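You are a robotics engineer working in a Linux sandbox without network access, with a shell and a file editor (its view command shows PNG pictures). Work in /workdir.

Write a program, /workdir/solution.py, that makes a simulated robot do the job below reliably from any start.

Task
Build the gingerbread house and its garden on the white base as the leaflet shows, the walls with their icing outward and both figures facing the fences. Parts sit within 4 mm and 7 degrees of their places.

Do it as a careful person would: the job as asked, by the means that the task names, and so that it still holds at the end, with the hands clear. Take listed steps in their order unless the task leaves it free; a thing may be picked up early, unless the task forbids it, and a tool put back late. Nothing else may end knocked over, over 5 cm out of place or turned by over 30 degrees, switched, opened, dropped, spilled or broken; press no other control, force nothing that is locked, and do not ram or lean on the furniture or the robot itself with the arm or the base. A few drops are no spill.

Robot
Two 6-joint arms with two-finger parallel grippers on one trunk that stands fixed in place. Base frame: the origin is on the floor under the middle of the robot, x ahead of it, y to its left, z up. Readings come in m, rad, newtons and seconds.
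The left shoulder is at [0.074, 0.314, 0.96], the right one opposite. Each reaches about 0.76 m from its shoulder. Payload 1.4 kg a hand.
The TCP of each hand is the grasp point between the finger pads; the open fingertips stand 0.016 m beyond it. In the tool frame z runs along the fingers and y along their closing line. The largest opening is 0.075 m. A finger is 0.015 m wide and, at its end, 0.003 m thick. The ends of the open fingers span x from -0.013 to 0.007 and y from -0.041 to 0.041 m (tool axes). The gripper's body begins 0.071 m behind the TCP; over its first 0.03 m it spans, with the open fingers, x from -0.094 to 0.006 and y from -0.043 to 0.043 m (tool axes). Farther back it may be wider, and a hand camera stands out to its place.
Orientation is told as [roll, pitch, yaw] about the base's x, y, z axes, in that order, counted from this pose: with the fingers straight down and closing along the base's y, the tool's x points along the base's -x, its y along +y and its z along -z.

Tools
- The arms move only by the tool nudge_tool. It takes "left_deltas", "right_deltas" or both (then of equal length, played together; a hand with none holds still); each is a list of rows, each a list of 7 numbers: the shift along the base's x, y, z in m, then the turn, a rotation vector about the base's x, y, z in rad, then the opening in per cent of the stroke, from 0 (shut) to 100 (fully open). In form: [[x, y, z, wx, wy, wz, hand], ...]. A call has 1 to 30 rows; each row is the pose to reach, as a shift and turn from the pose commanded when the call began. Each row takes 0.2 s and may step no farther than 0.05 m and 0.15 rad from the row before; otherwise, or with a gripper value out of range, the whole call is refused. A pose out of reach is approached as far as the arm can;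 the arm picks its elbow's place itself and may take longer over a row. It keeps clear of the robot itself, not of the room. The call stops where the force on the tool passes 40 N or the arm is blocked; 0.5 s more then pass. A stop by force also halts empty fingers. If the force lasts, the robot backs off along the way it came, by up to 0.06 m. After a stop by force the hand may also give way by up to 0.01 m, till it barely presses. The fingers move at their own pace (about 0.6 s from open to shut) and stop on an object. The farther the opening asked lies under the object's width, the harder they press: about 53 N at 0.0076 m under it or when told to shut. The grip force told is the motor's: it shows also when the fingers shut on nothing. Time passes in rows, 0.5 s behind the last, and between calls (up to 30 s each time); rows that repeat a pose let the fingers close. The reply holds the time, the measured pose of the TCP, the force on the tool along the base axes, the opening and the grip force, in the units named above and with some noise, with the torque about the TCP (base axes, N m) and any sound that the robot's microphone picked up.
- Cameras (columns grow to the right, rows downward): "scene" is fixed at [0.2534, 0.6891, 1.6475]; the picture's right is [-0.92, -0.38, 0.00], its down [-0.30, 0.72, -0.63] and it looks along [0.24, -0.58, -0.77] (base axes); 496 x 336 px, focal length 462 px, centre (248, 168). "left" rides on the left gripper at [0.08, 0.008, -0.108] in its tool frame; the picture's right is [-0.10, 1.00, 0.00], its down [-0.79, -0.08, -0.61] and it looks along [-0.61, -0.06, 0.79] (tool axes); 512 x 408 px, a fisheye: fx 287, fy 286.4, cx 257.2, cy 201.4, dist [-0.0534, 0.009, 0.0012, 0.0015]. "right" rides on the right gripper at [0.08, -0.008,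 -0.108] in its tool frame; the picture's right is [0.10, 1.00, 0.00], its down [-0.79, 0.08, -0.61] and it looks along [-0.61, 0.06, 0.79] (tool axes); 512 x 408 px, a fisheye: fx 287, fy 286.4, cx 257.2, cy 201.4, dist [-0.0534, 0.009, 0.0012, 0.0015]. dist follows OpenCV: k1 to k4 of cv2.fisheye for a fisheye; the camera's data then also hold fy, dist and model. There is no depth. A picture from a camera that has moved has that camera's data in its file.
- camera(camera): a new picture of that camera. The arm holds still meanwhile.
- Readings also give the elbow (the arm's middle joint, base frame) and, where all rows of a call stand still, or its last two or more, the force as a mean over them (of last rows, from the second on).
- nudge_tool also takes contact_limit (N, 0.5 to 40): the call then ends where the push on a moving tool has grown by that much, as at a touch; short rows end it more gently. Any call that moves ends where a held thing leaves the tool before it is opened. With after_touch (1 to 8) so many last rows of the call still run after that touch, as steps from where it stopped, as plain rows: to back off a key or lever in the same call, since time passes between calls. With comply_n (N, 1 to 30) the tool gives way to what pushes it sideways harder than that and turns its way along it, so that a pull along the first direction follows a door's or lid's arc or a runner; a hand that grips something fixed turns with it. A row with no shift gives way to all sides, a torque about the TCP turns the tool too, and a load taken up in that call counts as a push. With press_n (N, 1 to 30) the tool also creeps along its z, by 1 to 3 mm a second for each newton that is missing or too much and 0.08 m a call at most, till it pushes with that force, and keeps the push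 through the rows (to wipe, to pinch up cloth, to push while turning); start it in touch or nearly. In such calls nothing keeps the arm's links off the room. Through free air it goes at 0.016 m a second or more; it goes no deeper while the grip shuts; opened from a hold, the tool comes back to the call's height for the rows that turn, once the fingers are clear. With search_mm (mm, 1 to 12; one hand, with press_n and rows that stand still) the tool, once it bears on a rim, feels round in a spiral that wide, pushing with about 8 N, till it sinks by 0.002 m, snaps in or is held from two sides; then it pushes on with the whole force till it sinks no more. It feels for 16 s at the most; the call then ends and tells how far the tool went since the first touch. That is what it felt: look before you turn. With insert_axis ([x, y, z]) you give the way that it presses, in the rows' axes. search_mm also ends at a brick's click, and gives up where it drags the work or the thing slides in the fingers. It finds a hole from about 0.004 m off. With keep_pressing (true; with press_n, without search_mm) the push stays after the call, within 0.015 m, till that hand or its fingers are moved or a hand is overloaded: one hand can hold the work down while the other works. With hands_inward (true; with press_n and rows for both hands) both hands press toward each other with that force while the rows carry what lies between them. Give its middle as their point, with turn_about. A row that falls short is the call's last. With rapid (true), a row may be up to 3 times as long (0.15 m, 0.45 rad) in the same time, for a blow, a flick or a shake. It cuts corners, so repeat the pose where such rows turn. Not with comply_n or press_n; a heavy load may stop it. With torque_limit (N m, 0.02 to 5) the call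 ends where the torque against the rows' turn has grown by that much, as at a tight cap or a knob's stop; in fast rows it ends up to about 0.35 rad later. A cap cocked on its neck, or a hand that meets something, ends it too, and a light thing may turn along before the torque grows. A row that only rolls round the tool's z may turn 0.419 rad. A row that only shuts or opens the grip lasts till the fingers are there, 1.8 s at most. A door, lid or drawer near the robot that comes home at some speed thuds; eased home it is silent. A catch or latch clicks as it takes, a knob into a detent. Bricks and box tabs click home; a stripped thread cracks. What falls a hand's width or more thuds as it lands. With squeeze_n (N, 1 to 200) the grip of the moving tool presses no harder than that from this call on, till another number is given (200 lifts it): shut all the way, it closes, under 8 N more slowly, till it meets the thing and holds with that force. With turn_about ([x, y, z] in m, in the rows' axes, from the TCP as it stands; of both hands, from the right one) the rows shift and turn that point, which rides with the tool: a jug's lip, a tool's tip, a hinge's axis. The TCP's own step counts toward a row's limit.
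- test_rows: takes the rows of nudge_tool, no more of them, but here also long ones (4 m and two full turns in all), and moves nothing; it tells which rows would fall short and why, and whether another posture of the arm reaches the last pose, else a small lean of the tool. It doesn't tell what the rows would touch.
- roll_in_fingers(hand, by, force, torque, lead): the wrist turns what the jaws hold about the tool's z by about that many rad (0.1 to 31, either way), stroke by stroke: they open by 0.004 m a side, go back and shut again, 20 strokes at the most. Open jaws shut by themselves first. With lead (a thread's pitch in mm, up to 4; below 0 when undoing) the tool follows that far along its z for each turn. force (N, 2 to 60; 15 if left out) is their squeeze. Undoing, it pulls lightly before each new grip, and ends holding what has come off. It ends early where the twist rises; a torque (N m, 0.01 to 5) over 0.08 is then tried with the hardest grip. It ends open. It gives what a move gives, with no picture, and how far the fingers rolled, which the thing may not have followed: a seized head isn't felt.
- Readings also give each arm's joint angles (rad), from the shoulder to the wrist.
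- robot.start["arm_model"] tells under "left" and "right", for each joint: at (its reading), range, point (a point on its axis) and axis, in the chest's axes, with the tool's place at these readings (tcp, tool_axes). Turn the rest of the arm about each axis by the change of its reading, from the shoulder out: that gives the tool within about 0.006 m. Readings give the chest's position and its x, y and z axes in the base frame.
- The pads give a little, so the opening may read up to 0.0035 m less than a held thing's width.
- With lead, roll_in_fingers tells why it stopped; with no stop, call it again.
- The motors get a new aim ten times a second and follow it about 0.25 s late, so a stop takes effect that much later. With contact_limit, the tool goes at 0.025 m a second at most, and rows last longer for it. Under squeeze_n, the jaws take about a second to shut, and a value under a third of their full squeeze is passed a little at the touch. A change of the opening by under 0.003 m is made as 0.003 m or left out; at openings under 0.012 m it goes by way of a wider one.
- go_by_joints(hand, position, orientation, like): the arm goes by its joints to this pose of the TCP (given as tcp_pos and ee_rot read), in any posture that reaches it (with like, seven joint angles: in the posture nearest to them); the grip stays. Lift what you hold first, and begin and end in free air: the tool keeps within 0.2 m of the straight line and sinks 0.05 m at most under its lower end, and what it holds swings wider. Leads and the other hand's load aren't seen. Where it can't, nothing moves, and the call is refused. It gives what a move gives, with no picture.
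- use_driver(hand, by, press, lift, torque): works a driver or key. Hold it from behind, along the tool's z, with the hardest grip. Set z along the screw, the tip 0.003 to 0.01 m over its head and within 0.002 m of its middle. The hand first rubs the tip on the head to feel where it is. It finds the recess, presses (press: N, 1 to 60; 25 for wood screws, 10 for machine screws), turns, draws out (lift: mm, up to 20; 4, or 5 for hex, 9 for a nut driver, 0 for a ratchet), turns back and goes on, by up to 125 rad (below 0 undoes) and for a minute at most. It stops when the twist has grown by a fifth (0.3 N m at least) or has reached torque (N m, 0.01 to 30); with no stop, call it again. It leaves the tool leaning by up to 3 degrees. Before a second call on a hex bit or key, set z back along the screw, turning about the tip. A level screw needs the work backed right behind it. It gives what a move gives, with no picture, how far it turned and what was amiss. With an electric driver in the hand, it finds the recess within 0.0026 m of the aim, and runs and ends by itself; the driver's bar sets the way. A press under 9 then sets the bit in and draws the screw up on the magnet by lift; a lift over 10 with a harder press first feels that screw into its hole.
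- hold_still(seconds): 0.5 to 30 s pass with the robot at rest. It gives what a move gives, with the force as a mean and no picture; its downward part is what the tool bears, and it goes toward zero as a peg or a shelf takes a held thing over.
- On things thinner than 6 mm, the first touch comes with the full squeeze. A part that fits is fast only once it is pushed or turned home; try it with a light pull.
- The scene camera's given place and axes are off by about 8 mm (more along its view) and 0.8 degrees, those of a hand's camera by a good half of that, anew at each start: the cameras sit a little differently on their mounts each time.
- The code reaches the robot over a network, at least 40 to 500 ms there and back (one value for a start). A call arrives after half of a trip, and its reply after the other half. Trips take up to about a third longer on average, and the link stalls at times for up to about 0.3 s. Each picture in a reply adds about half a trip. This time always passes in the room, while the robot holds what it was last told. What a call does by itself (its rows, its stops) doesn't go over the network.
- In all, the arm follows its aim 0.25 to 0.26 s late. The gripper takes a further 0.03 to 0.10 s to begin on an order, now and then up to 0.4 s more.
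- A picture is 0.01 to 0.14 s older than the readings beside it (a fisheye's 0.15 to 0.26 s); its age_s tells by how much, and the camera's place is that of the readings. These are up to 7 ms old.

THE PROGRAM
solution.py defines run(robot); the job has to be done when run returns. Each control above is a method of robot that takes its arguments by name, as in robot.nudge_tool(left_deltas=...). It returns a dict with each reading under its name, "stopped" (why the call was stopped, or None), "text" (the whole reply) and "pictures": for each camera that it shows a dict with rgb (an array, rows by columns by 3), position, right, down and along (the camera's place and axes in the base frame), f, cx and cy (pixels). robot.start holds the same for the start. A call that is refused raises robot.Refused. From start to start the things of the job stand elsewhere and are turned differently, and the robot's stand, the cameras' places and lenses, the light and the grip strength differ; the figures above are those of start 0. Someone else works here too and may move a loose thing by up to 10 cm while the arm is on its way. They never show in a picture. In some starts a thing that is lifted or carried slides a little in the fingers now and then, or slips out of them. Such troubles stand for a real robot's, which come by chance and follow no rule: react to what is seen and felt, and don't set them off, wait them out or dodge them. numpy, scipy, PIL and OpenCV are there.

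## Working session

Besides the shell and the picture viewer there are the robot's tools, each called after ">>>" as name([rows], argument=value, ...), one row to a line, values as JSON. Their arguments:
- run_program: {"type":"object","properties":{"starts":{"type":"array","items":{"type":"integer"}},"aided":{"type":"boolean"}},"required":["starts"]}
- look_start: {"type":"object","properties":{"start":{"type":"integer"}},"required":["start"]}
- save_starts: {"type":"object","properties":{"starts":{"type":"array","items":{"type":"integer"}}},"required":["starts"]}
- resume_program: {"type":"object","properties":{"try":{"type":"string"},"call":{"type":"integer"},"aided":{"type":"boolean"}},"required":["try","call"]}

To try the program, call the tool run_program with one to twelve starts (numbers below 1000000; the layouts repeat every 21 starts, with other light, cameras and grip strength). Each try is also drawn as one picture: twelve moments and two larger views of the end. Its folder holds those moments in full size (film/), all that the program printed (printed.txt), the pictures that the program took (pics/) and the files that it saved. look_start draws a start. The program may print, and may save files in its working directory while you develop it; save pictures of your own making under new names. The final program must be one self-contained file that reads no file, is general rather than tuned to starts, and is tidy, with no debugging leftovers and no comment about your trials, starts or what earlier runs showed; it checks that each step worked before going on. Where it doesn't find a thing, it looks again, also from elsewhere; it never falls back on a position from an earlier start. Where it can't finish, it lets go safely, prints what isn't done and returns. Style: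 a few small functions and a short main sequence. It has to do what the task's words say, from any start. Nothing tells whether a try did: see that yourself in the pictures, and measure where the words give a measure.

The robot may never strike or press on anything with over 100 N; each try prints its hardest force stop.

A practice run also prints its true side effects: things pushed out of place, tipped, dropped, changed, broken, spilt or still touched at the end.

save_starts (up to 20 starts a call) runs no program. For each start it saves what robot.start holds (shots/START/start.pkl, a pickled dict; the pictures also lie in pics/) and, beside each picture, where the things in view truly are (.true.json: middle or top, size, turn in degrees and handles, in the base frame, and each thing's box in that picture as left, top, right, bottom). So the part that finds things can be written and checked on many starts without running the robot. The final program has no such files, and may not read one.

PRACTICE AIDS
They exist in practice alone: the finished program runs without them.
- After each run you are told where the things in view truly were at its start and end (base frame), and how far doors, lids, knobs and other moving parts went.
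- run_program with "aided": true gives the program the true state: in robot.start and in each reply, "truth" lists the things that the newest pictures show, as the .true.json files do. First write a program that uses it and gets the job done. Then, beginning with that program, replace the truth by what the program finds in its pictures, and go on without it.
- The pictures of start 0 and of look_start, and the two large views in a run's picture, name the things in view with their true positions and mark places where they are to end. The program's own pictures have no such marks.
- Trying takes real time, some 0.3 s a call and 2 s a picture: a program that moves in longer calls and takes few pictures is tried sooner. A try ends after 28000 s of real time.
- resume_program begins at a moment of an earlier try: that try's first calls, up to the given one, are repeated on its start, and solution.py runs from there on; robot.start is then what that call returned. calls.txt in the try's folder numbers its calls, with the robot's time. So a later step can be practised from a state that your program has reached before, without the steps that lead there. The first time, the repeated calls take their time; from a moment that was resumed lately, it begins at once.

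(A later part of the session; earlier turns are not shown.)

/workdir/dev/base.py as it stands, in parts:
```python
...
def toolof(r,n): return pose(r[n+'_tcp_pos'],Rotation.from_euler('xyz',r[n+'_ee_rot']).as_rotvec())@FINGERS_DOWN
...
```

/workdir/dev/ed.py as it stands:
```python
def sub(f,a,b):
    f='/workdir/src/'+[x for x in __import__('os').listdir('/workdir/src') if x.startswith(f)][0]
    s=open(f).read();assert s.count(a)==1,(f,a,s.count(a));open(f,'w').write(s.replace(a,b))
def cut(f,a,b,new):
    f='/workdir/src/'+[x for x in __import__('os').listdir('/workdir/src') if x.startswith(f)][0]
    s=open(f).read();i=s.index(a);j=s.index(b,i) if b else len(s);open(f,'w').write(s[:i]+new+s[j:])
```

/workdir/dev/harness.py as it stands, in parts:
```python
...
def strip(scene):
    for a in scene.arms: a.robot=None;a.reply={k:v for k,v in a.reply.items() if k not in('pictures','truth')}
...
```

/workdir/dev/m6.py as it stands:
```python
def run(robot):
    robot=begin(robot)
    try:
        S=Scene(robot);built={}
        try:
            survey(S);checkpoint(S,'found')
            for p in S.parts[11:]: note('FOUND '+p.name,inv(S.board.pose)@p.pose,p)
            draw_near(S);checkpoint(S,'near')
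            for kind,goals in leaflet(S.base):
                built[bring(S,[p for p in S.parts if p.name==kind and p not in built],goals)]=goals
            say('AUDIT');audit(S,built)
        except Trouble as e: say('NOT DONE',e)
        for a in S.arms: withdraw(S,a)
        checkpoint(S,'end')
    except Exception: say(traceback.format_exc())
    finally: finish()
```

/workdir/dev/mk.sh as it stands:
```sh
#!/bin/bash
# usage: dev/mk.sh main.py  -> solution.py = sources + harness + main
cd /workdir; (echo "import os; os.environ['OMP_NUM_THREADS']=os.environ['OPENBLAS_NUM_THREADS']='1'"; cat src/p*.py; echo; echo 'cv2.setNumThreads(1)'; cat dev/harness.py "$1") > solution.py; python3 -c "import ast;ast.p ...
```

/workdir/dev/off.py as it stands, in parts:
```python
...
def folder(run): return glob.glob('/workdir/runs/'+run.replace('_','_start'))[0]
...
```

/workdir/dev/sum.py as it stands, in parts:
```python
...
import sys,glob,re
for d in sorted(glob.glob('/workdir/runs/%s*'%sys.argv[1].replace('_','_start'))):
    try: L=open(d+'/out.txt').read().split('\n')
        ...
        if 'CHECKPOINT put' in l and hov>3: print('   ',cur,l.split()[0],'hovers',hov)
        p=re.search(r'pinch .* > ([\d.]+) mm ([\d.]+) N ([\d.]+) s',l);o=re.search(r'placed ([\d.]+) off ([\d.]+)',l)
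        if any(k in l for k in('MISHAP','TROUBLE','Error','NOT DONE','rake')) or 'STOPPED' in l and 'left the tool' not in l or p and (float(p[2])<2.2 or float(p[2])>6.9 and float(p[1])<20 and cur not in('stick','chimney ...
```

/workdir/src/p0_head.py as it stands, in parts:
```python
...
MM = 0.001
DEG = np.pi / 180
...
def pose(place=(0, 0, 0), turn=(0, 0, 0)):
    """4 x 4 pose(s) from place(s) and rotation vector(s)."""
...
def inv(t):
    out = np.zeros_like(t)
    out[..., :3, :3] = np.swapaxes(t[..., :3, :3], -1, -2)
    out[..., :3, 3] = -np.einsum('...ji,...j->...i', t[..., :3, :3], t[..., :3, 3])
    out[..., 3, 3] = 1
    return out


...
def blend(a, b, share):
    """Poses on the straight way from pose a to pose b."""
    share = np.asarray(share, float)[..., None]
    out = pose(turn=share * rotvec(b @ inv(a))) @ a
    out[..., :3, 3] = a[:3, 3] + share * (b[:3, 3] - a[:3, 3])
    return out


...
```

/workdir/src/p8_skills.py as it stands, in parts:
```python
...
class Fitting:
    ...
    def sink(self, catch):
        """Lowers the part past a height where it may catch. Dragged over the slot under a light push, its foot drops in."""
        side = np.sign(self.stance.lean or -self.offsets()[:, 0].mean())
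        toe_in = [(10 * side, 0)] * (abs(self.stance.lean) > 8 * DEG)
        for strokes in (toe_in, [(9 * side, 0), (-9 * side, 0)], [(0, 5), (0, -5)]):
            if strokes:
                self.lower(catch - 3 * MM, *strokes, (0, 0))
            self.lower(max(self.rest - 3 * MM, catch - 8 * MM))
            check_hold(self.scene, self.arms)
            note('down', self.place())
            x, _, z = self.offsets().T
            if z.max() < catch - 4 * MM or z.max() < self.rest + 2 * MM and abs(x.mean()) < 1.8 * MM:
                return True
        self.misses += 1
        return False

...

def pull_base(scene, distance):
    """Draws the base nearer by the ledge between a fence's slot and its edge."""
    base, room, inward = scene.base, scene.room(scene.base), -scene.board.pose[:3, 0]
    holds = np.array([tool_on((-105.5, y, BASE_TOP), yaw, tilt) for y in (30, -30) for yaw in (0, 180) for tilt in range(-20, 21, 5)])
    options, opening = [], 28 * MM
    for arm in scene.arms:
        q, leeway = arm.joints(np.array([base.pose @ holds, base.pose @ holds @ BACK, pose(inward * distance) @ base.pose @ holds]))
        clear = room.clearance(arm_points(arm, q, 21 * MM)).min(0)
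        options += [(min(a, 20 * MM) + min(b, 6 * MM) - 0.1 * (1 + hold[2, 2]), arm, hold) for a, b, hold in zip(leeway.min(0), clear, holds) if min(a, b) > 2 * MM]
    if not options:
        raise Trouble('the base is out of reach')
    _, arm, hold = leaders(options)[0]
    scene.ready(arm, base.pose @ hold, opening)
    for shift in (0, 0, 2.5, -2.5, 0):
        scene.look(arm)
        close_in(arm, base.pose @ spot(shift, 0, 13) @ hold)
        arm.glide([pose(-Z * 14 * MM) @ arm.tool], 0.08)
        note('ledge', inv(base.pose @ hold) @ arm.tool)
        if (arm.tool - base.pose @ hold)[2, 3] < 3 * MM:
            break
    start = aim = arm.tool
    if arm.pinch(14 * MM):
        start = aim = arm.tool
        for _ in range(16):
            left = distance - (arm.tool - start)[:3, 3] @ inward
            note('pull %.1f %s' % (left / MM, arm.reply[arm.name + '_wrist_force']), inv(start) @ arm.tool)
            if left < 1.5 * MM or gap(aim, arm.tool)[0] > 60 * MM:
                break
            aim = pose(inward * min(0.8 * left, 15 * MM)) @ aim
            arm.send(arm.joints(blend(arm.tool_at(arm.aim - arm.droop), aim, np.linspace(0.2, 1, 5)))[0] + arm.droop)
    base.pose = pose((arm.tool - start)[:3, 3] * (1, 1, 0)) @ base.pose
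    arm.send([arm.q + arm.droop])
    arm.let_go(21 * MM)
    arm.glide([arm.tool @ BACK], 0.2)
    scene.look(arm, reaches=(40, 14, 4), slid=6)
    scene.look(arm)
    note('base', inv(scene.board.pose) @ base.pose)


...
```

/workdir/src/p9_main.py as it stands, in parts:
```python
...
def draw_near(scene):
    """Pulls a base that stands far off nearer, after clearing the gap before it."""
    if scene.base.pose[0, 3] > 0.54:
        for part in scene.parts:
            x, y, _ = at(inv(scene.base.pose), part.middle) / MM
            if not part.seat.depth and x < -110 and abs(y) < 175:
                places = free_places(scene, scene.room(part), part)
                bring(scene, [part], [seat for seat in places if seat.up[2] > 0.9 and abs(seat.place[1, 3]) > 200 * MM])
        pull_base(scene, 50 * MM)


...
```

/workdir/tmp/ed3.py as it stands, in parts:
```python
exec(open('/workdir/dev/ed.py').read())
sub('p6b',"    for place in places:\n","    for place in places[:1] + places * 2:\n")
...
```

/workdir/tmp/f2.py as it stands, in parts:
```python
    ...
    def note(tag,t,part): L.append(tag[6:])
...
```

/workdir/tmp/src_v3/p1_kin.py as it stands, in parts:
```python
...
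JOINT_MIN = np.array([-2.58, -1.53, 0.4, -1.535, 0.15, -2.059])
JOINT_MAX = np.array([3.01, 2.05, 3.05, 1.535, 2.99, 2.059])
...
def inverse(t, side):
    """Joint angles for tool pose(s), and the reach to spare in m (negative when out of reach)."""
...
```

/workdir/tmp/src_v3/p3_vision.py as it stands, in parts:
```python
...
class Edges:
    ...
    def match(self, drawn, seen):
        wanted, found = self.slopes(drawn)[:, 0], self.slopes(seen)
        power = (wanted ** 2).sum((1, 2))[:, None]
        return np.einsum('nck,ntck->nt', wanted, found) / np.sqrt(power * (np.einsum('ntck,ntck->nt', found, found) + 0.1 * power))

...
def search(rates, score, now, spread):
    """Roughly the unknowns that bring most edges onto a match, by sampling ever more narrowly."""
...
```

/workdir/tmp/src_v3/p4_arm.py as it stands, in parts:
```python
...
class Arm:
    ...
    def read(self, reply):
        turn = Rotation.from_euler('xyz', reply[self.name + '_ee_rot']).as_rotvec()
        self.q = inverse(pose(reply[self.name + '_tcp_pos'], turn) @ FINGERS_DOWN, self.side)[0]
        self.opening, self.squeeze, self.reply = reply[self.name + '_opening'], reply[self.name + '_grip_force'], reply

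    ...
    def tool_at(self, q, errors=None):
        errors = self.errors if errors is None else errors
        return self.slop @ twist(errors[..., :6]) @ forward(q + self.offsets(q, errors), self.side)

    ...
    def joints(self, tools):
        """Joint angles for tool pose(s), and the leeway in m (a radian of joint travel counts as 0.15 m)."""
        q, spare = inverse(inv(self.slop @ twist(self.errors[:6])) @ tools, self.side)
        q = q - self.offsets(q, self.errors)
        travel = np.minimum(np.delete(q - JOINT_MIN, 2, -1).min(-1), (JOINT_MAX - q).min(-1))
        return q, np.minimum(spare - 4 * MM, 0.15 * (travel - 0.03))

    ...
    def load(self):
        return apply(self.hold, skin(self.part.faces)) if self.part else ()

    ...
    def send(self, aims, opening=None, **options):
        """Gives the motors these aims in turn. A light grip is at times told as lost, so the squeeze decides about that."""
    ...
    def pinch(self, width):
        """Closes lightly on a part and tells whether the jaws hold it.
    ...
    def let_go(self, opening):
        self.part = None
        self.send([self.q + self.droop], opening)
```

```bash
cd /workdir; cat > tmp/ed4.py <<'E'
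exec(open('/workdir/dev/ed.py').read())
sub('p8',"toe_in = [(10 * side, 0)] * (abs(self.stance.lean) > 8 * DEG)","toe_in = [(10 * side, 0)] if abs(self.stance.lean) > 8 * DEG else []")
sub('p9',"> 0.54:","> 0.535:")
sub('p9',"pull_base(scene, 50 * MM)","pull_base(scene, 44 * MM)")
sub('p8',"if min(a, b) > 2 * MM]","if min(a, b) > 0]")
cut('p8',"    start = aim = arm.tool\n    if arm.pinch(14","    arm.send([arm.q + arm.droop])\n    arm.let_go(21","""    if arm.pinch(14 * MM):
        base.pose = pose(inward * haul(arm, inward, distance)) @ base.pose
""")
sub('p8','def pull_base(','''def haul(arm, way, distance):
    """Draws what the hand grips along a way, step by step, till it has come far enough or jams; tells how far it came."""
    start, pulled, most = arm.tool, 0, 60 * MM
    for _ in range(16):
        # The arm gives under the load, so the readings tell of 5 mm more than the load has come.
        gone = (arm.tool - start)[:3, 3] @ way - 5 * MM
        note('pull %.1f %.1f %s' % (gone / MM, pulled / MM, arm.reply[arm.name + '_wrist_force']), inv(start) @ arm.tool)
        if gone > distance - 1.5 * MM or pulled - gone > most:
            break
        most = min(most, pulled - gone + 7 * MM) if gone > 10 * MM else most
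        pulled += min(0.8 * (distance - gone), 12 * MM)
        arm.send(arm.joints(blend(arm.tool_at(arm.aim - arm.droop), pose(way * pulled) @ start, np.linspace(0.2, 1, 5)))[0] + arm.droop)
    return max(gone, 0)


def pull_base(''')
E
python3 tmp/ed4.py; grep -n '\] \* (\|\] \* bool\|\] \* int' src/*.py | cut -c1-170; dev/mk.sh dev/m6.py
```

```text
src/p3_vision.py:143:        return sample(image, self.pixels[:, None] + self.across[:, None] * (np.arange(-half, half + 1) * self.STEP)[:, None])
src/p6a_scene.py:79:            riders = view.masks + [arm.part] * bool(arm.part)
src/p6b_find.py:26:        twins = [guess] + [guess @ spin(Z, np.pi)] * (part.name not in OUTLINES)
src/p6b_find.py:52:    places = [part.middle] * int(part.pose[2, 3] > 0) + [at(scene.board.pose, (x * MM, y * MM, 0)) for x, y in SWEEP]
src/p8_skills.py:67:    arm.part, arm.hold, part.seat = part, inv(leg.grip @ pose(off[:3, 3] * (1, 0, 1), rotvec(off) * Y)), None
```

>>> run_program(starts=[215,219,226,224], aided=true)

```text
start 215: the program ran to its end; ended at 2177 s after 862 calls; force stops 0; side effects: none; picture: runs/039_start215/film.png
truly, at the start (base frame, m): gingerbread gable middle [0.685, 0.245, 0.807], turned -90.0 degrees; gingerbread wall middle [0.575, 0.245, 0.784], turned -90.0 degrees; gingerbread roof panel middle [0.587, -0.248, 0.764], turned 0.0 degrees; gingerbread figure middle [0.46, 0.287, 0.787], turned -90.0 degrees; wafer fence middle [0.43, 0.055, 0.772], turned -90.0 degrees; gingerbread gable middle [0.63, 0.245, 0.807], turned -90.0 degrees; gingerbread wall middle [0.52, 0.245, 0.784], turned -90.0 degrees; gingerbread roof panel middle [0.708, -0.263, 0.764], turned 36.0 degrees; gingerbread figure middle [0.46, 0.203, 0.787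], turned -90.0 degrees; wafer fence middle [0.43, -0.055, 0.772], turned -90.0 degrees; chocolate chimney middle [0.467, -0.233, 0.772], turned 101.0 degrees; forked tree half middle [0.43, -0.165, 0.792], turned -90.0 degrees; pointed tree half middle [0.43, -0.268, 0.799], turned -90.0 degrees; peppermint stick middle [0.5, -0.285, 0.787], turned -90.0 degrees
truly, at the end (base frame, m): gingerbread gable middle [0.552, -0.003, 0.815], turned -92.0 degrees; gingerbread wall middle [0.605, 0.04, 0.792], turned 178.0 degrees; gingerbread roof panel middle [0.606, 0.033, 0.854], turned -92.0 degrees; gingerbread figure middle [0.573, 0.108, 0.795], turned -92.0 degrees; wafer fence middle [0.481, 0.052, 0.78], turned -92.0 degrees; gingerbread gable middle [0.654, -0.006, 0.815], turned 88.0 degrees; gingerbread wall middle [0.602, -0.049, 0.792], turned -2.0 degrees; gingerbread roof panel middle [0.605, -0.042, 0.854], turned 88.0 degrees; gingerbread figure middle [0.52, -0.116, 0.795], turned -92.0 degrees; wafer fence middle [0.478, -0.052, 0.78], turned -92.0 degrees; chocolate chimney middle [0.607, -0.005, 0.888], turned 88.0 degrees; forked tree half middle [0.605, -0.118, 0.8], turned -92.0 degrees; pointed tree half middle [0.606, -0.118, 0.807], turned 179.0 degrees; peppermint stick middle [0.487, 0.119, 0.795], turned -92.0 degrees

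start 219: the program ran to its end; ended at 1868 s after 567 calls; force stops 0; side effects: ginger wall0 broken; picture: runs/039_start219/film.png
truly, at the start (base frame, m): gingerbread gable middle [0.685, 0.145, 0.807], turned -90.0 degrees; gingerbread wall middle [0.575, 0.145, 0.784], turned -90.0 degrees; gingerbread roof panel middle [0.587, -0.348, 0.764], turned 0.0 degrees; gingerbread figure middle [0.46, 0.187, 0.787], turned -90.0 degrees; wafer fence middle [0.43, -0.045, 0.772], turned -90.0 degrees; gingerbread gable middle [0.63, 0.145, 0.807], turned -90.0 degrees; gingerbread wall middle [0.52, 0.145, 0.784], turned -90.0 degrees; gingerbread roof panel middle [0.703, -0.354, 0.764], turned 151.0 degrees; gingerbread figure middle [0.46, 0.103, 0.787], turned -90.0 degrees; wafer fence middle [0.43, -0.155, 0.772], turned -90.0 degrees; chocolate chimney middle [0.518, -0.346, 0.772], turned -15.0 degrees; forked tree half middle [0.43, -0.265, 0.792], turned -90.0 degrees; pointed tree half middle [0.43, -0.368, 0.799], turned -90.0 degrees; peppermint stick middle [0.5, -0.385, 0.787], turned -90.0 degrees; pastry board middle [0.57, -0.1, 0.754], turned -90.0 degrees; grooved house base middle [0.61, -0.1, 0.763], turned -90.0 degrees
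truly, at the end (base frame, m): gingerbread gable middle [0.549, -0.103, 0.815], turned -88.0 degrees; gingerbread wall middle [0.598, -0.056, 0.803], turned -152.0 degrees; gingerbread roof panel middle [0.587, -0.348, 0.764], turned 0.0 degrees; gingerbread figure middle [0.46, 0.187, 0.787], turned -90.0 degrees; wafer fence middle [0.43, -0.045, 0.772], turned -90.0 degrees; gingerbread gable middle [0.654, -0.099, 0.815], turned 92.0 degrees; gingerbread wall middle [0.603, -0.145, 0.792], turned 2.0 degrees; gingerbread roof panel middle [0.703, -0.354, 0.764], turned 151.0 degrees; gingerbread figure middle [0.46, 0.103, 0.787], turned -90.0 degrees; wafer fence middle [0.43, -0.155, 0.772], turned -90.0 degrees; chocolate chimney middle [0.518, -0.346, 0.772], turned -15.0 degrees; forked tree half middle [0.43, -0.265, 0.792], turned -90.0 degrees; pointed tree half middle [0.43, -0.368, 0.799], turned -90.0 degrees; peppermint stick middle [0.5, -0.385, 0.787], turned -90.0 degrees

start 226: the program ran to its end; ended at 1044 s after 398 calls; force stops 0; side effects: none; picture: runs/039_start226/film.png
truly, at the start (base frame, m): gingerbread gable middle [0.685, 0.245, 0.807], turned -90.0 degrees; gingerbread wall middle [0.575, 0.245, 0.784], turned -90.0 degrees; gingerbread roof panel middle [0.587, -0.248, 0.764], turned 0.0 degrees; gingerbread figure middle [0.46, 0.287, 0.787], turned -90.0 degrees; wafer fence middle [0.43, 0.055, 0.772], turned -90.0 degrees; gingerbread gable middle [0.63, 0.245, 0.807], turned -90.0 degrees; gingerbread wall middle [0.52, 0.245, 0.784], turned -90.0 degrees; gingerbread roof panel middle [0.757, -0.237, 0.763], turned -9.0 degrees; gingerbread figure middle [0.46, 0.203, 0.787], turned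 -90.0 degrees; wafer fence middle [0.43, -0.055, 0.772], turned -90.0 degrees; chocolate chimney middle [0.483, -0.199, 0.772], turned 79.0 degrees; forked tree half middle [0.43, -0.165, 0.792], turned -90.0 degrees; pointed tree half middle [0.43, -0.268, 0.799], turned -90.0 degrees; peppermint stick middle [0.5, -0.285, 0.787], turned -90.0 degrees
truly, at the end (base frame, m): gingerbread gable middle [0.551, 0.003, 0.815], turned -88.0 degrees; gingerbread wall middle [0.602, 0.049, 0.792], turned -178.0 degrees; gingerbread roof panel middle [0.601, 0.042, 0.854], turned 92.0 degrees; gingerbread figure middle [0.46, 0.287, 0.787], turned -90.0 degrees; wafer fence middle [0.43, 0.055, 0.772], turned -90.0 degrees; gingerbread gable middle [0.653, 0.006, 0.815], turned 91.0 degrees; gingerbread wall middle [0.604, -0.04, 0.792], turned 2.0 degrees; gingerbread roof panel middle [0.759, -0.237, 0.762], turned -8.0 degrees; gingerbread figure middle [0.46, 0.203, 0.787], turned -90.0 degrees; wafer fence middle [0.43, -0.055, 0.772], turned -90.0 degrees; chocolate chimney middle [0.483, -0.199, 0.772], turned 79.0 degrees; forked tree half middle [0.43, -0.165, 0.792], turned -90.0 degrees; pointed tree half middle [0.43, -0.268, 0.799], turned -90.0 degrees; peppermint stick middle [0.5, -0.285, 0.787], turned -90.0 degrees

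start 224: the program ran to its end; ended at 1669 s after 644 calls; force stops 0; side effects: none; picture: runs/039_start224/film.png
truly, at the start (base frame, m): gingerbread gable middle [0.585, 0.245, 0.807], turned -90.0 degrees; gingerbread wall middle [0.475, 0.245, 0.784], turned -90.0 degrees; gingerbread roof panel middle [0.487, -0.248, 0.764], turned 0.0 degrees; gingerbread figure middle [0.36, 0.287, 0.787], turned -90.0 degrees; wafer fence middle [0.33, 0.055, 0.772], turned -90.0 degrees; gingerbread gable middle [0.53, 0.245, 0.807], turned -90.0 degrees; gingerbread wall middle [0.42, 0.245, 0.784], turned -90.0 degrees; gingerbread roof panel middle [0.615, -0.237, 0.764], turned 2.0 degrees; gingerbread figure middle [0.36, 0.203, 0.787], turned -90.0 degrees; wafer fence middle [0.33, -0.055, 0.772], turned -90.0 degrees; chocolate chimney middle [0.367, -0.185, 0.772], turned -74.0 degrees; forked tree half middle [0.33, -0.165, 0.792], turned -90.0 degrees; pointed tree half middle [0.33, -0.268, 0.799], turned -90.0 degrees; peppermint stick middle [0.4, -0.285, 0.787], turned -90.0 degrees; pastry board middle [0.47, 0.0, 0.754], turned -90.0 degrees; grooved house base middle [0.51, 0.0, 0.763], turned -90.0 degrees
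truly, at the end (base frame, m): gingerbread gable middle [0.495, -0.001, 0.815], turned -90.0 degrees; gingerbread wall middle [0.545, -0.045, 0.792], turned 0.0 degrees; gingerbread roof panel middle [0.544, 0.037, 0.854], turned 90.0 degrees; gingerbread figure middle [0.51, 0.111, 0.795], turned -90.0 degrees; wafer fence middle [0.42, 0.052, 0.78], turned -90.0 degrees; gingerbread gable middle [0.595, -0.001, 0.815], turned 90.0 degrees; gingerbread wall middle [0.544, 0.044, 0.792], turned -180.0 degrees; gingerbread roof panel middle [0.545, -0.038, 0.854], turned -90.0 degrees; gingerbread figure middle [0.465, -0.114, 0.795], turned -90.0 degrees; wafer fence middle [0.42, -0.053, 0.78], turned -90.0 degrees; chocolate chimney middle [0.548, -0.001, 0.888], turned -90.0 degrees; forked tree half middle [0.55, -0.115, 0.8], turned -90.0 degrees; pointed tree half middle [0.55, -0.114, 0.807], turned 180.0 degrees; peppermint stick middle [0.425, 0.12, 0.795], turned -88.0 degrees
```

```bash
cd /workdir; python3 dev/sum.py 039; grep -v 'look \[' runs/039_start226/out.txt | tail -32 | cut -c1-150
```

```text
== 039_start215 layout 5 legs 22 hovers 46  end real 2950 cpu 502 clock 2177
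    gable [168] hovers 6
    gable [179] pinch 40.0 > 7.6 mm 8.7 N 1.0 s 
    chimney [448] MISHAP the chimney is lost
    chimney [465] MISHAP the chimney is lost
    chimney [474] MISHAP the chimney is lost
    chimney [483] MISHAP the chimney is lost
    figure [677] hovers 4
    stick [791] hovers 7
    audit [855] placed 0.26 off 0.38 [-0.3 1.3 -1.6] [-0.8 0.5 -0.1] | est-true [-1.2 -7.2 -1.9] yaw -0.5 tilt 1/0
== 039_start219 layout 9 legs 7 hovers 17  end real 2018 cpu 406 clock 1868
    gable [174] placed 0.65 off 0.77 [ 0.7 -0.1 -1. ] [-0. -4. 0.1] | est-true [14.5 -0.9 -1.2] yaw 3.1 tilt 4/4
    gable [179] placed 0.81 off 0.89 [-0.2 -0.3 -1.2] [ 0.1 -3.5 -0.1] | est-true [16.1 -1.4 -1.3] yaw 3.0 tilt 3/4
    gable [179] hovers 4
    gable [231] pinch 38.1 > 7.3 mm 7.6 N 1.2 s 
    wall [406] MISHAP the wall is lost
    wall [566] NOT DONE the wall was not found
== 039_start224 layout 14 legs 18 hovers 32  end real 2074 cpu 383 clock 1669
    roof [204] placed 0.91 off 0.91 [-2.4 2.8 -0.9] [ 0.3 -0. -0.2] | est-true [ 7.1 -2.1 -0.9] yaw 0.3 tilt 0/0
    roof [210] placed 0.87 off 1.56 [-4.4 4.5 -1.5] [ 0.2 -0.1 -0.4] | est-true [ 7. -2.5 -1.5] yaw 0.3 tilt 0/0
    pointed tree [374] MISHAP the pointed tree has shifted in the fingers
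    stick [572] hovers 5
== 039_start226 layout 16 legs 7 hovers 20  end real 1311 cpu 217 clock 1044
    gable [123] pinch 38.1 > 7.3 mm 7.7 N 1.1 s 
    wall [283] hovers 6
    wall [345] hovers 5
    roof [396] NOT DONE the roof is out of reach
[345] roof [ 0.  0. 18.] r c6.3 tilt  8 camup lean 0/0 open 40/40 to [ -60. -104.]
[351]   rest 0.94 [-1.3 -0.4 -0.9] [-0.7  0.2 -0.1] | est-true [-6.8 -3.3 -1.5] yaw 0.2 tilt 0/0
[353]   cage [2.6 2.6 0. ] [-0.5  0.3 -0.2] 
[354]   cage [ 1.6  1.  -0.8] [-0.2  0.5  0. ] 
[355]   cage [-0.1  0.  -0.1] [-0.1 -0.2  0. ] 
[356]   pinch 40.0 > 18.6 mm 3.4 N 1.0 s  
[357]   lifted 18.6 mm 3.3 N  
[361]   hold 0.87 0.87 3.3 N [ 0.4 -1.2 -0.2] [-0.2  0.1  0.3] | est-true [-8.2 -2.5 -0.8] yaw 0.0 tilt 1/1
[361]   stance 0.0 > 0.0 lean 0
[365]   hold 0.86 3.1 N [ 0.3 -1.2 -0.4] [-0.1  0.3  0.2] | est-true [-7.9 -3.2 -1.3] yaw 0.3 tilt 0/0
[365]   hover [1.  0.9 4.7] [0.2 0.2 0.1] 
[366]   home [ 0.2 -1.7  1.3] [-0.1  0.3  0.1] 
[370]   placed 0.90 off 0.29 [ 0.6 -1.  -1.1] [ 0.1 -0.1  0.1] | est-true [-8.4 -3.1 -1.1] yaw 0.2 tilt 0/0
[370] CHECKPOINT put real 1233 cpu 201 clock 966
[370] roof [ 0.  0. 18.] l c3.2 tilt 31 camdn lean 0/0 open 40/40 to [35. 30.]
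[375]   rest 0.89 [ 0.9 -0.9 -0.6] [ 0.3 -0.  -0.2] | est-true [-7.9 -3.  -0.6] yaw 0.0 tilt 0/0
[377]   cage [-4.7 -0.9 -2.8] [-0.2 -0.5  0. ] 
[378]   cage [-0.6  1.1 -0.3] [ 0.1 -0.  -0.2] 
[379]   pinch 40.0 > 18.6 mm 4.0 N 0.9 s  
[380]   lifted 18.6 mm 3.9 N  
[384]   hold 0.82 0.82 3.8 N [ 0.4  0.3 -0.4] [ 0.1  0.1 -0. ] | est-true [-7.5 -2.6 -0.5] yaw -1.1 tilt 40/39
[384]   stance 0.0 > 0.0 lean 0
[388]   hold 0.80 4.1 N [ 0.9  0.5 -0.1] [ 0.2 -0.  -0.1] | est-true [-8.8 -2.4 -0.1] yaw -0.2 tilt 40/39
[388]   hover [0.2 0.9 3.4] [-0.1  0.1 -0.2] 
[391]   hold 0.81 4.0 N [ 0.6  0.3 -0.2] [ 0.2  0.  -0. ] | est-true [-8.4 -2.9 -0.3] yaw -0.1 tilt 40/40
[391]   hover [-0.3  3.2  3.9] [ 0.2  0.2 -0.2] 
[392]   home [ 0.6 -0.3 -0.5] [ 0.2  0.2 -0.2] 
[396]   placed 0.81 off 0.17 [ 0.5  0.2 -0.6] [0.3 0.  0.3] | est-true [-8.  -1.8 -0.7] yaw 0.1 tilt 40/40
[396] CHECKPOINT put real 1297 cpu 213 clock 1026
[396] NOT DONE the roof is out of reach
[398] CHECKPOINT end real 1311 cpu 217 clock 1044
[398] END real 1311 cpu 217
```

```bash
cd /workdir; grep -v 'look \[' runs/039_start219/out.txt | awk -F'[][]' '$2>=345 && $2<=425' | cut -c1-150; echo; grep -v 'look \[' runs/039_start215/out.txt | awk -F'[][]' '$2>=425 && $2<=500' | grep -v guess | cut -c1-150
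```

```text
[347]   hold 0.73 0.75 3.8 N [ 0.6 -0.5  1.6] [ 0.5 -0.6 -0.3] | est-true [ 2.1 -2.8  0.1] yaw 2.5 tilt 1/1
[347]   stance 0.0 > 0.0 lean 0.0
[351]   hold 0.80 4.2 N [ 0.9 -0.8  1.8] [ 0.2 -1.2 -0.6] | est-true [ 1.9 -2.  -0.4] yaw 2.2 tilt 1/1
[351]   hover [-0.1 -0.9 16.6] [-0.4 -0.6 -0.5] 
[354]   hold 0.72 3.1 N [1.3 0.1 1.9] [ 1.2 -1.5 -0.8] | est-true [ 1.8 -2.6 -0. ] yaw 2.1 tilt 2/0
[354]   down [ 4.5 -1.5 12. ] [-0.1 -1.9 -0.6] 
[358]   hold 0.69 4.0 N [1.5 0.7 1.7] [ 1.8 -1.7 -0.9] | est-true [ 2.4 -3.  -0.8] yaw 1.9 tilt 1/1
[358]   down [ 1.9 -1.7  1.2] [-0.  -1.4 -0.8] 
[359]   home [ 1.6 -1.6  0.1] [-0.  -1.4 -0.8] 
[363]   placed 0.69 off 0.42 [ 1.  -1.5 -0.2] [ 0.2 -1.6 -0.1] | est-true [ 1.5 -2.  -0.2] yaw 2.5 tilt 2/0
[363] CHECKPOINT put real 1248 cpu 199 clock 1038
[363] wall [ 0. 16. 52.] r c6.8 tilt 39 camdn lean -12/-3 open 27/25 to [35. 44.]
[369]   rest 0.35 [ 0.2 -2.  -0.5] [ 0.5 -0.4 -0.3] | est-true [ 1.4 -2.6 -0.5] yaw 2.3 tilt 1/0
[371]   cage [-7.5 -6.1 -3.9] [ 0.9 -0.4 -0.4] 
[372]   cage [-8.1 -5.5 -2.7] [ 0.5 -0.9 -0.5] 
[373]   cage [-10.   -5.5  -3.9] [ 0.7 -1.  -0.6] 
[374]   cage [-10.   -7.5  -5.5] [ 1.4 -0.7 -0.5] 
[376]   pinch 28.0 > 7.0 mm 4.9 N 1.3 s  
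[377]   lifted 6.6 mm 3.8 N  
[381]   hold 0.84 0.86 3.8 N [-1.5 -5.   1.5] [-2.8  0.4  0.1] | est-true [12.   0.8 -0.2] yaw 2.4 tilt 3/4
[381]   stance 0.9 > 1.2 lean -6
[387]   hold 0.62 0.60 3.5 N [-1.3 -6.3  2.3] [-3.8  0.3  0.1] | est-true [10.6  2.  -0.3] yaw 2.7 tilt 6/5
[387]   hover [-1.7  1.8 26.9] [-0.   0.4 -0.3] 
[393]   hold 0.58 4.1 N [-1.1 -6.   1.9] [-3.4  0.1 -0. ] | est-true [10.9  1.2  0.7] yaw 2.8 tilt 6/6
[393]   hover [-0.5  0.  19.9] [ 1.  -0.3 -0. ] 
[396]   hold 0.64 4.3 N [-0.7 -6.3  1.4] [-3.9  0.1  0.2] | est-true [10.8  2.3 -0.6] yaw 2.1 tilt 6/6
[396]   down [-0.7  1.1 12.6] [1.  0.2 0.3] 
[400]   hold 0.67 3.9 N [-1.  -8.9  3.2] [-6.5 -0.1 -0.1] | est-true [10.8  2.7 -0.5] yaw 2.8 tilt 6/6
[400]   down [-1.7  1.5 12.7] [-0.2  0.2 -0.2] 
[404]   hold 0.73 3.9 N [ -0.5 -11.9   4.5] [-9.5 -0.2  0.1] | est-true [10.4  1.8 -0.4] yaw 2.6 tilt 6/6
[404]   down [ 0.4  1.  10.8] [-2.1 -0.  -0.6] 
[406] STOPPED stopped in row 4 (right hand): the held thing left the tool; the commanded pose is now the measured one
[406] MISHAP the wall is lost
[413]   in slot 0.14 [-4.5 -1.2  3.1] [0.3 5.3 0.1] | est-true [-77.2 197.2 -16. ] yaw -25.2 tilt 5/30
[420]   in slot 0.11 [ 0.1 -0.3  1.6] [ 0.   7.8 -2.8] | est-true [13.8 -2.6 -9.7] yaw -26.3 tilt 8/30
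[424]   guess 0.10 [ 47.4 234.8  15.1] [109.5 -28.6 110.3] | est-true [ 90.7 180.1 -35.9] yaw -21.4 tilt 89/30
[424]   guess 0.10 [102.7 202.7  15.8] [-24.5 -88.1 -22.8] | est-true [ 90.7 180.1 -35.9] yaw -21.4 tilt 91/30
[424]   guess 0.03 [ 75.9 269.1  13.5] [ 89.3 -54.5  88.3] | est-true [105.1 202.6 -38.2] yaw 7.4 tilt 91/30
[424]   guess 0.03 [101.9 265.1  13.9] [ 33.1 -85.6  32.6] | est-true [ 92.6 205.2 -37.5] yaw -14.7 tilt 90/30
[424]   guess 0.03 [ 54.3 222.3  13.8] [-102.6  -39.2 -102.7] | est-true [ 92.6 205.2 -37.5] yaw -14.7 tilt 90/30
[424]   guess 0.03 [ 79.5 202.7  13.6] [-60.3 -74.2 -60.1] | est-true [ 87.7 195.2 -37.6] yaw 41.4 tilt 90/30
[424]   guess 0.08 [ 77.2 259.8  13.8] [ 56.  -77.1  55.2] | est-true [ 82.4 190.3 -37.7] yaw 2.0 tilt 90/30
[424]   guess 0.03 [115.2 247.2  15.3] [ -2.7 -90.4  -1.6] | est-true [ 97.6 210.4 -36.2] yaw 4.0 tilt 90/30

[425]   lifted 29.4 mm 12.2 N  
[429]   hold 0.73 0.89 12.2 N [ 0.5 -0.4 -4.3] [-0.1  1.8  0. ] | est-true [-3.1 -7.4 -1.9] yaw -1.3 tilt 2/0
[429]   stance 0.0 > 0.0 lean 0
[433]   hold 0.74 0.70 12.0 N [ 0.6 -0.3 -3.1] [-0.1 -2.6  0. ] | est-true [-3.8 -7.6 -0.8] yaw -0.5 tilt 4/2
[433]   hover [ 1.  -0.3  5.3] [ 0.1 -4.2  0.1] 
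[438]   hold 0.73 12.4 N [ 0.3 -0.4 -2.5] [-0.1 -2.6  0. ] | est-true [-4.6 -8.4  0. ] yaw -0.5 tilt 0/3
[438]   hover [-1.3  1.4  6. ] [0.2 0.1 0.1] 
[439]   home [ 0.  -0.3  0.9] [ 0.1 -0.1  0.1] 
[443]   placed 0.90 off 0.41 [ 0.9  1.4 -0.7] [0.2 0.5 0.7] | est-true [-3.4 -8.2 -0.7] yaw -0.8 tilt 1/0
[443] CHECKPOINT put real 1465 cpu 263 clock 1163
[443] chimney [ 0.  0. 25.] r c3.4 tilt 48 camdn lean 0/0 open 50/50 to [35.  0.]
[448]   rest 0.18 [ 0.9  1.4 -0.5] [0.2 0.5 0.7] | est-true [-4.8 -8.4 -0.5] yaw -0.9 tilt 1/0
[448] MISHAP the chimney is lost
[461] CHECKPOINT put real 1529 cpu 283 clock 1224
[461] chimney [ 0.  0. 25.] r c3.6 tilt 48 camdn lean 0/0 open 50/50 to [35.  0.]
[465]   rest 0.20 [-0.2 -0.2 -0.3] [ 0.  -0.1  0. ] | est-true [-2.8 -9.3  0.2] yaw 0.6 tilt 1/0
[465] MISHAP the chimney is lost
[470] CHECKPOINT put real 1559 cpu 292 clock 1256
[470] chimney [ 0.  0. 25.] r c4.9 tilt 51 camdn lean 0/0 open 50/50 to [35.  0.]
[474]   rest 0.19 [-0.1  0.  -0.1] [ 0. -0. -0.] | est-true [-3.  -7.9 -0.5] yaw 0.2 tilt 0/0
[474] MISHAP the chimney is lost
[479] CHECKPOINT put real 1586 cpu 300 clock 1286
[479] chimney [ 0.  0. 25.] r c3.9 tilt 48 camdn lean 0/0 open 50/50 to [35.  0.]
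[483]   rest 0.29 [-0.3  0.1 -0.4] [-0.  -0.1 -0. ] | est-true [ -3.4 -10.2   0. ] yaw -0.4 tilt 0/0
[483] MISHAP the chimney is lost
[488] CHECKPOINT put real 1613 cpu 306 clock 1315
[488] chimney [ 0.  0. 25.] r c4.8 tilt 48 camdn lean 0/0 open 50/50 to [35.  0.]
[492]   rest 0.38 [-0.3  0.8 -0.3] [ 0.  -0.1 -0.1] | est-true [-4.4 -7.5 -0.3] yaw -2.5 tilt 0/0
[494]   cage [4.3 0.9 1.9] [0.  0.6 0.1] 
[495]   cage [2.1 0.4 0.5] [-0.   0.3 -0. ] 
[496]   cage [0.2 0.6 0.2] [-0.   0.3 -0.1] 
[497]   pinch 49.6 > 29.2 mm 15.5 N 1.2 s  
[498]   lifted 29.2 mm 15.3 N  
```

```bash
cd /workdir; cat > dev/puts.py <<'E'
# usage: puts.py run [kinds]; per leg: hovers (x,y) and downs (z)
import sys,glob,re
for d in sorted(glob.glob('/workdir/runs/%s*'%sys.argv[1].replace('_','_start'))):
    out='';cur=''
    for l in open(d+'/out.txt'):
        m=re.match(r'\[(\d+)\] ([a-z][a-z ]+) \[.*\] (\w) c([\d.]+) tilt *(\d+) cam(\w+) lean (\S+) .* to \[(.*)\]',l)
        if m: cur=m[2];out='%s %s %s %s t%s L%s>%s:'%(d[-3:],m[1],m[2][:4],m[3],m[5],m[7],','.join(x.strip('.') for x in m[8].split()))
        v=re.search(r'(hover|down|cage) \[(.*?)\]',l)
        if v and out:
            x,y,z=map(float,v[2].split());out+={'hover':' (%.0f,%.0f)'%(x,y),'down':' D%.0f'%z,'cage':' c%.0f'%(x*x+y*y+z*z)**.5}[v[1]]
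        o=re.search(r'placed ([\d.]+) off ([\d.]+)',l)
        if o and out: out+=' P%s'%o[2]
        if 'CHECKPOINT put' in l and out:
            if len(sys.argv)<3 or cur[:4] in sys.argv[2]: print(out.replace('-0,','0,').replace('-0)','0)'))
            out=''
E
python3 dev/puts.py 039 gabl,wall,figu,fenc,fork,poin,stic
```

```text
215 64 gabl l t29 L-15/12>-14,0: c3 c2 (-2,0) (0,2) D6 P0.25
215 103 gabl r t70 L0/12>84,0: c2 c1 (4,0) (1,2) (3,2) (3,0) (2,2) D13 D12 D12 (1,2) D12 D6 P0.14
215 168 gabl l t39 L-24/-6>-14,0: c2 (1,-1) D12 D6 P0.12
215 205 wall l t20 L0/0>-100,8: c3 c1 (1,0) (0,0) P0.50
215 234 wall r t39 L0/0>35,-44: c4 c2 c1 (-2,-1) (-1,1) D8 P0.12
215 273 wall l t39 L-12/-12>35,44: c3 c1 (-2,0) (-2,-2) (0,-1) D10 P0.11
215 511 fork r t50 L0/-6>40,-114: c2 (-2,-1) (-1,1) D8 P0.34
215 542 poin r t39 L0/0>40,-114: c1 (-1,0) D73 D36 D5 P0.26
215 574 figu r t39 L-9/0>-45,-114: c5 c4 c6 c3 (-2,-1) (-3,1) (-1,0) D12 D7 P0.17
215 614 figu l t34 L0/-3>0,112: c3 c1 (2,0) (0,2) (0,-1) D13 D14 D14 (-2,-2) D13 D12 D4 P0.17
215 677 stic r t39 L0/0>-85,120: c3 c2 c1 (1,0) D12 D14 D14 (-1,-1) D11 D13 D14 (2,-2) D12 D13 D14 (-2,0) D12 D13 D14 (0,2) D12 D13 D14 (-2,-2) D12 D13 D13 (0,0) D9 P0.20
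215 791 fenc l t9 L0/0>-90,52: c3 c1 (0,0) D10 P0.29
215 818 fenc r t4 L0/0>-90,-52: c1 (0,0) D8 P0.34
219 68 gabl l t59 L-9/-3>-14,0: c4 c6 c2 c2 (1,5) (-1,1) D8 P0.11
219 104 gabl r t0 L-3/12>-14,0: c2 (-1,0) D13 D13 D13 (-1,0) D13 D13 D14 (0,0) (1,-1) D8 P0.77 P0.89
219 179 gabl r t59 L0/12>84,0: c3 c2 (-2,2) (-1,1) D13 D4 P0.22
219 219 gabl l t59 L-21/-3>-14,0: c3 c5 c5 c5 (0,3) (0,2) D6 P0.17
219 255 wall l t9 L0/0>-90,245: c4 c3 c5 c1 (0,-2) (0,0) D3 P0.16
219 287 wall r t39 L12/-3>35,-44: c8 c7 c12 c8 (2,-2) (1,0) D12 D8 P0.09
219 331 wall l t29 L0/0>-90,245: c2 c1 (0,-1) D12 D1 P0.42
224 47 gabl l t29 L-3/6>84,0: c3 c3 c2 (0,0) D10 D8 P0.18
224 86 gabl l t29 L-3/0>-14,0: c4 c5 c2 (-1,1) D7 P0.10
224 116 wall l t39 L0/-3>35,-44: c3 c1 (-1,1) D4 P0.08
224 144 wall l t29 L0/0>35,44: c1 (-2,-2) (0,-1) D5 P0.06
224 331 fork r t0 L0/0>40,-114: c3 c4 c0 (-1,0) D7 P0.26
224 359 poin l t50 L0/0>40,-114: c1
224 374 poin l t47 L0/0>-90,-52: (-1,1) D7 P0.34
224 390 poin r t39 L0/0>40,-114: c2 (1,-2) (0,-1) D70 D36 D5 P0.28
224 425 figu r t29 L0/0>-45,-114: c4 c6 c4 c8 (2,-3) (2,0) (1,-1) D6 P0.19
224 462 figu l t15 L0/0>0,112: c1 (0,0) D8 P0.22
224 488 stic r t29 L0/0>-85,120: c6 c3 c1 (0,1) D10 D12 D13 (0,-2) D10 D12 D13 (2,0) D11 D12 D13 (-2,1) D11 D13 D13 (0,2) D9 P0.23
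224 572 fenc l t0 L0/0>-90,52: c2 c2 (-2,0) (0,0) D8 P0.30
224 604 fenc r t0 L0/0>-90,-52: c1 (0,-2) D12 D5 P0.14
226 79 gabl l t20 L-18/21>84,0: c2 c2 (0,0) D7 P0.11
226 110 gabl l t39 L-21/-3>-14,0: c8 c2 c6 c4 (-1,5) (-1,0) (1,2) D5 P0.36
226 152 wall l t20 L0/0>-68,0: c5 c4 c2 c1 (2,1) (1,0) P0.65
226 181 wall r t39 L0/-3>35,-44: c2 c5 c5 c3 (-2,1) (-3,1) (0,0) D13 D14 D16 (-2,2) D9 D13 D15 (3,-1) D13 D14 D16 (-2,1) D8 P0.06
226 283 wall l t39 L-9/-3>35,44: c2 c7 c3 c9 (-1,-2) (4,0) (-1,1) (-2,-1) (1,1) D6 P0.35
```

```bash
cd /workdir; grep -v 'look \[' runs/039_start224/out.txt | awk -F'[][]' '$2>=495 && $2<=572' | cut -c1-130 | sed 's/| est-true/|/'; cat dev/calls.py
```

```text
[495]   cage [ 5.7  0.5 -0.2] [-0.6  1.1  0.1] 
[496]   cage [ 2.9  0.3 -0.1] [-0.   0.6 -0.1] 
[497]   cage [ 0.4 -0.6 -0.3] [-0.2  0.2  0.1] 
[498]   pinch 31.8 > 11.2 mm 5.7 N 1.0 s  
[499]   lifted 11.2 mm 5.6 N  
[503]   hold 0.71 0.58 5.8 N [0.6 0.3 1. ] [ 0.1 -0.6  0. ] | [ 5.3 -2.  -0.7] yaw 0.9 tilt 0/0
[503]   stance 0.0 > 0.0 lean 0
[507]   hold 0.75 5.4 N [0.4 0.2 1.2] [ 0.2 -0.6  0. ] | [ 5.5 -1.7 -1.2] yaw 0.7 tilt 0/1
[507]   hover [ 0.2  0.6 17.8] [-0.1  0.2 -0. ] 
[510]   hold 0.81 5.5 N [0.4 0.2 1.1] [ 0.1 -0.4  0. ] | [ 5.5 -1.8 -1.6] yaw 0.8 tilt 0/0
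[510]   down [ 1.4  1.6 10.4] [ 0.1  0.1 -0. ] 
[514]   hold 0.80 5.8 N [1.3 0.2 0.8] [ 0.  -0.8  0. ] | [ 6.  -1.3 -1.6] yaw 0.5 tilt 2/2
[514]   down [ 9.2  6.6 12.4] [ 1.1 -1.6 -0.4] 
[518]   hold 0.76 5.9 N [ 0.2 -0.1  1. ] [-0.3  0.2  0. ] | [ 5.5 -1.3 -1.1] yaw 0.3 tilt 2/2
[518]   down [10.4  8.7 12.9] [ 1.5 -1.4 -0.6] 
[521]   hold 0.82 5.4 N [ 0.2 -0.1  1. ] [-0.3  0.3  0. ] | [ 5.9 -1.6 -0.9] yaw -0.2 tilt 1/0
[521]   hover [-0.5 -1.7 14.1] [-0.4  0.4 -0. ] 
[524]   hold 0.84 5.3 N [ 0.1 -0.1  1. ] [-0.3  0.3  0. ] | [ 5.5 -1.3 -1.7] yaw -0.2 tilt 0/0
[524]   down [ 0.4 -0.2 10.3] [-0.1  0.2  0. ] 
[528]   hold 0.80 5.8 N [0.3 0.  0.9] [-0.3  0.3  0. ] | [ 5.6 -1.7 -1.6] yaw 0.1 tilt 1/2
[528]   down [ 1.   5.2 12.5] [ 1.1 -0.5  0.2] 
[532]   hold 0.74 6.2 N [0.1 0.  1.2] [-0.3  0.1  0. ] | [ 5.3 -1.5 -1.4] yaw -0.0 tilt 2/3
[532]   down [ 2.4  8.7 12.6] [ 1.8 -1.5  0.1] 
[536]   hold 0.75 5.8 N [0.2 0.  1.1] [-0.3  0.1  0. ] | [ 6.1 -1.3 -0.9] yaw -0.2 tilt 0/0
[536]   hover [ 2.  -0.1 20.1] [ 0.1 -0.1 -0. ] 
[539]   hold 0.82 5.5 N [0.2 0.1 1.1] [-0.3  0.2  0. ] | [ 5.  -1.6 -1.2] yaw -0.1 tilt 0/1
[539]   down [ 2.2  0.5 10.8] [ 0.3 -0.1  0.1] 
[543]   hold 0.86 5.7 N [-3.  -0.5  1.8] [-0.8  3.3  0. ] | [ 6.  -1.1 -1.1] yaw -1.0 tilt 2/2
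[543]   down [ 2.6  3.2 11.9] [0.2 2.3 0.2] 
[547]   hold 0.78 5.9 N [-3.2 -0.5  1.8] [-0.8  3.5  0. ] | [ 6.  -1.2 -1.2] yaw -0.1 tilt 2/2
[547]   down [ 3.7  5.3 12.9] [0.8 2.1 0.1] 
[550]   hold 0.73 5.7 N [-3.3 -0.5  2. ] [-0.8  3.3  0. ] | [ 5.8 -1.  -1.3] yaw -0.2 tilt 0/1
[550]   hover [-2.3  1.4 18.7] [0.4 0.1 0. ] 
[553]   hold 0.80 5.5 N [-3.4 -0.6  2. ] [-0.8  3.3  0. ] | [ 5.4 -1.3 -1.2] yaw -0.3 tilt 1/1
[553]   down [-0.2  2.1 10.8] [ 0.6 -0.4 -0.1] 
[557]   hold 0.74 5.8 N [-3.6 -0.6  2.2] [-0.8  3.5  0. ] | [ 5.4 -1.3 -1. ] yaw -0.2 tilt 1/1
[557]   down [ 0.   7.6 13. ] [ 1.3 -0.7 -0. ] 
[561]   hold 0.77 5.7 N [-4.  -0.7  2.4] [-0.9  3.9  0. ] | [ 5.7 -1.1 -0.9] yaw -0.3 tilt 2/2
[561]   down [ 1.5 10.2 13.1] [ 2.  -0.8 -0.2] 
[564]   hold 0.73 5.9 N [-4.  -0.7  2.4] [-0.8  3.8  0. ] | [ 5.8 -0.9 -1. ] yaw -1.0 tilt 0/0
[564]   hover [-0.   2.2 21. ] [ 0.1 -0.3  0.2] 
[567]   hold 0.80 5.9 N [-4.  -0.7  2.4] [-0.9  3.9  0. ] | [ 5.  -1.6 -1.3] yaw -1.2 tilt 0/0
[567]   down [0.5 1.4 8.7] [ 0.  -0.2  0. ] 
[568]   home [0.5 1.9 2.3] [ 0.1 -0.2  0.1] 
[572]   placed 0.81 off 0.23 [ 0.4  0.7 -1. ] [-0.3 -0.5 -0. ] | [ 4.9 -1.2 -1. ] yaw -1.2 tilt 1/0
[572] CHECKPOINT put real 1855 cpu 335 clock 1474
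[572] fence [ 0.  0. 28.] l c3.4 tilt  0 camdn lean 0/0 open 27/27 to [-90.  52.]
# usage: calls.py run from to
exec(open('/workdir/dev/off.py').read())
SH,LOG=pickle.load(open(folder(sys.argv[1])+'/log.pkl','rb'))
for n,kw,r in LOG:
    if int(sys.argv[2])<=n<=int(sys.argv[3]):
        a='left' if 'left_deltas' in kw else 'right';d=kw.get(a+'_deltas',[[0]*7])
        print(n,a[0],len(d),'ask %.1f'%(d[-1][6]*.75),np.array(r[a+'_tcp_pos'])*1e3,r[a+'_wrist_force'],'%.1f mm %.1f N t %.1f'%(r[a+'_opening']*1e3,r[a+'_grip_force'],r['clock']),(r['stopped'] or '')[:70],r.get('sound',''),[l for l in r['text'].split('\n') if 'sound' in l or 'hear' in l])
```

```bash
cd /workdir; cat > tmp/f5.py <<'E'
exec(open('/workdir/dev/off.py').read())
def show(run,a,b):
    SH,LOG=pickle.load(open(folder(run)+'/log.pkl','rb'));print(run)
    for n,kw,r in LOG:
        if a<=n<=b:
            s='left' if 'left_deltas' in kw else 'right';side=1 if s=='left' else -1
            q=inverse(toolof(r,s),side);print(n,s[0],len(kw[s+'_deltas']),q[0]*100,'spare %.1f'%(q[1]*1e3),r[s+'_wrist_force'],(r['stopped'] or '')[:50],[l[:150] for l in r['text'].split('\n') if 'reach' in l])
print(JOINT_MIN,JOINT_MAX)
show('039_219',370,376);show('039_219',294,299);show('039_224',432,437);show('039_226',290,295);show('039_226',117,122)
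E
python3 tmp/f5.py
```

```text
[-2.6 -1.5  0.4 -1.5  0.1 -2.1] [3.  2.  3.  1.5 3.  2.1]
039_219
370 r 11 [ 74.2 117.6  73.2  52.8 121.8 -76.7] spare 15.5 [5.0, 4.3, -0.1]  []
371 r 11 [ 75.4 124.6  61.4  56.4 122.9 -75.5] spare 9.0 [3.7, 4.7, 0.0]  []
372 r 12 [ 75.3 124.9  61.2  56.1 121.7 -75.6] spare 8.9 [0.6, 1.8, 0.3]  []
373 r 12 [ 75.5 124.2  62.1  55.6 121.9 -75.6] spare 9.3 [4.1, 3.3, 1.2]  []
374 r 12 [ 75.5 123.4  63.   54.9 123.1 -75.2] spare 9.8 [0.4, 0.3, 0.3]  []
375 r 8 [ 76.9 122.1  68.1  54.2 123.1 -74.8] spare 12.5 [4.9, 4.2, 0.0]  []
376 r 1 [ 76.7 121.9  69.2  53.4 122.8 -74.8] spare 13.1 [2.2, 3.9, 2.0]  []
039_219
295 r 13 [ 75.  117.2  73.6  51.6 122.2 -77.5] spare 15.8 [-0.6, -1.1, 0.3]  []
296 r 11 [ 75.8 123.9  63.4  55.2 122.5 -77. ] spare 10.0 [-1.7, -0.8, -0.5]  []
297 r 12 [ 75.7 123.4  64.9  53.8 123.2 -76.3] spare 10.7 [-6.5, -4.7, -1.1]  []
298 r 12 [ 76.2 122.7  64.9  53.6 123.7 -76. ] spare 10.7 [-0.1, 0.5, 0.2]  []
299 r 12 [ 76.1 123.1  65.7  52.5 123.6 -76.4] spare 11.2 [3.3, 1.9, 0.0]  []
039_224
432 r 9 [100.8 110.5  84.3  66.9 130.3 -46.3] spare 23.3 [-1.4, -2.4, -1.0]  []
433 r 9 [100.7 109.6  85.1  66.5 130.1 -45.6] spare 23.9 [0.1, 0.3, -0.3]  []
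434 r 9 [100.7 111.4  84.8  66.8 129.8 -45.8] spare 23.6 [2.3, 2.6, -0.3]  []
435 r 9 [100.8 109.5  84.8  66.4 130.2 -45.6] spare 23.7 [0.2, 0.4, -0.7]  []
436 r 1 [100.9 109.4  85.7  66.  129.8 -45.5] spare 24.4 [0.7, 1.4, 1.4]  []
437 r 7 [100.8 107.2  76.2  78.8 129.7 -45.5] spare 17.5 [-0.3, -1.5, -0.9]  []
039_226
290 l 9 [ 24.  109.3  85.7 123.4 225.5 190.8] spare 24.3 [5.7, -1.8, -0.7]  []
291 l 11 [ 22.  108.4  90.4 117.8 225.6 188.3] spare 28.2 [4.5, -1.5, -1.0]  []
292 l 12 [ 22.5 109.5  90.4 118.3 225.6 188.7] spare 28.2 [-4.6, 0.6, -0.7]  []
293 l 12 [ 22.5 109.3  89.5 118.6 225.8 188.3] spare 27.4 [-6.6, 2.9, -1.1]  []
294 l 12 [ 22.7 110.7  89.1 118.4 225.6 188.8] spare 27.1 [5.6, -2.1, -0.9]  []
295 l 7 [ 22.7 105.6  97.7 115.2 225.8 188.9] spare 34.6 [-0.2, -0.6, -0.3]  []
039_226
117 l 8 [  -6.9  111.2   78.1   76.8   81.  -163.7] spare 18.7 [0.8, 0.5, 1.1]  []
118 l 8 [  -6.   115.3   73.9   75.5   81.3 -162. ] spare 16.0 [4.2, 0.0, -0.2]  []
119 l 8 [  -5.6  114.9   77.7   73.5   81.7 -162.3] spare 18.5 [4.6, 1.0, -0.2]  []
120 l 8 [  -5.9  116.3   72.6   76.5   82.  -161.6] spare 15.2 [7.3, 0.9, 0.7]  []
121 l 8 [  -5.6  115.1   75.7   74.1   82.3 -161.9] spare 17.2 [2.3, -0.3, -0.9]  []
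122 l 15 [  -5.8  117.5   68.1   95.6   82.4 -163.5] spare 12.5 [-0.9, 0.9, 0.0]  []
```

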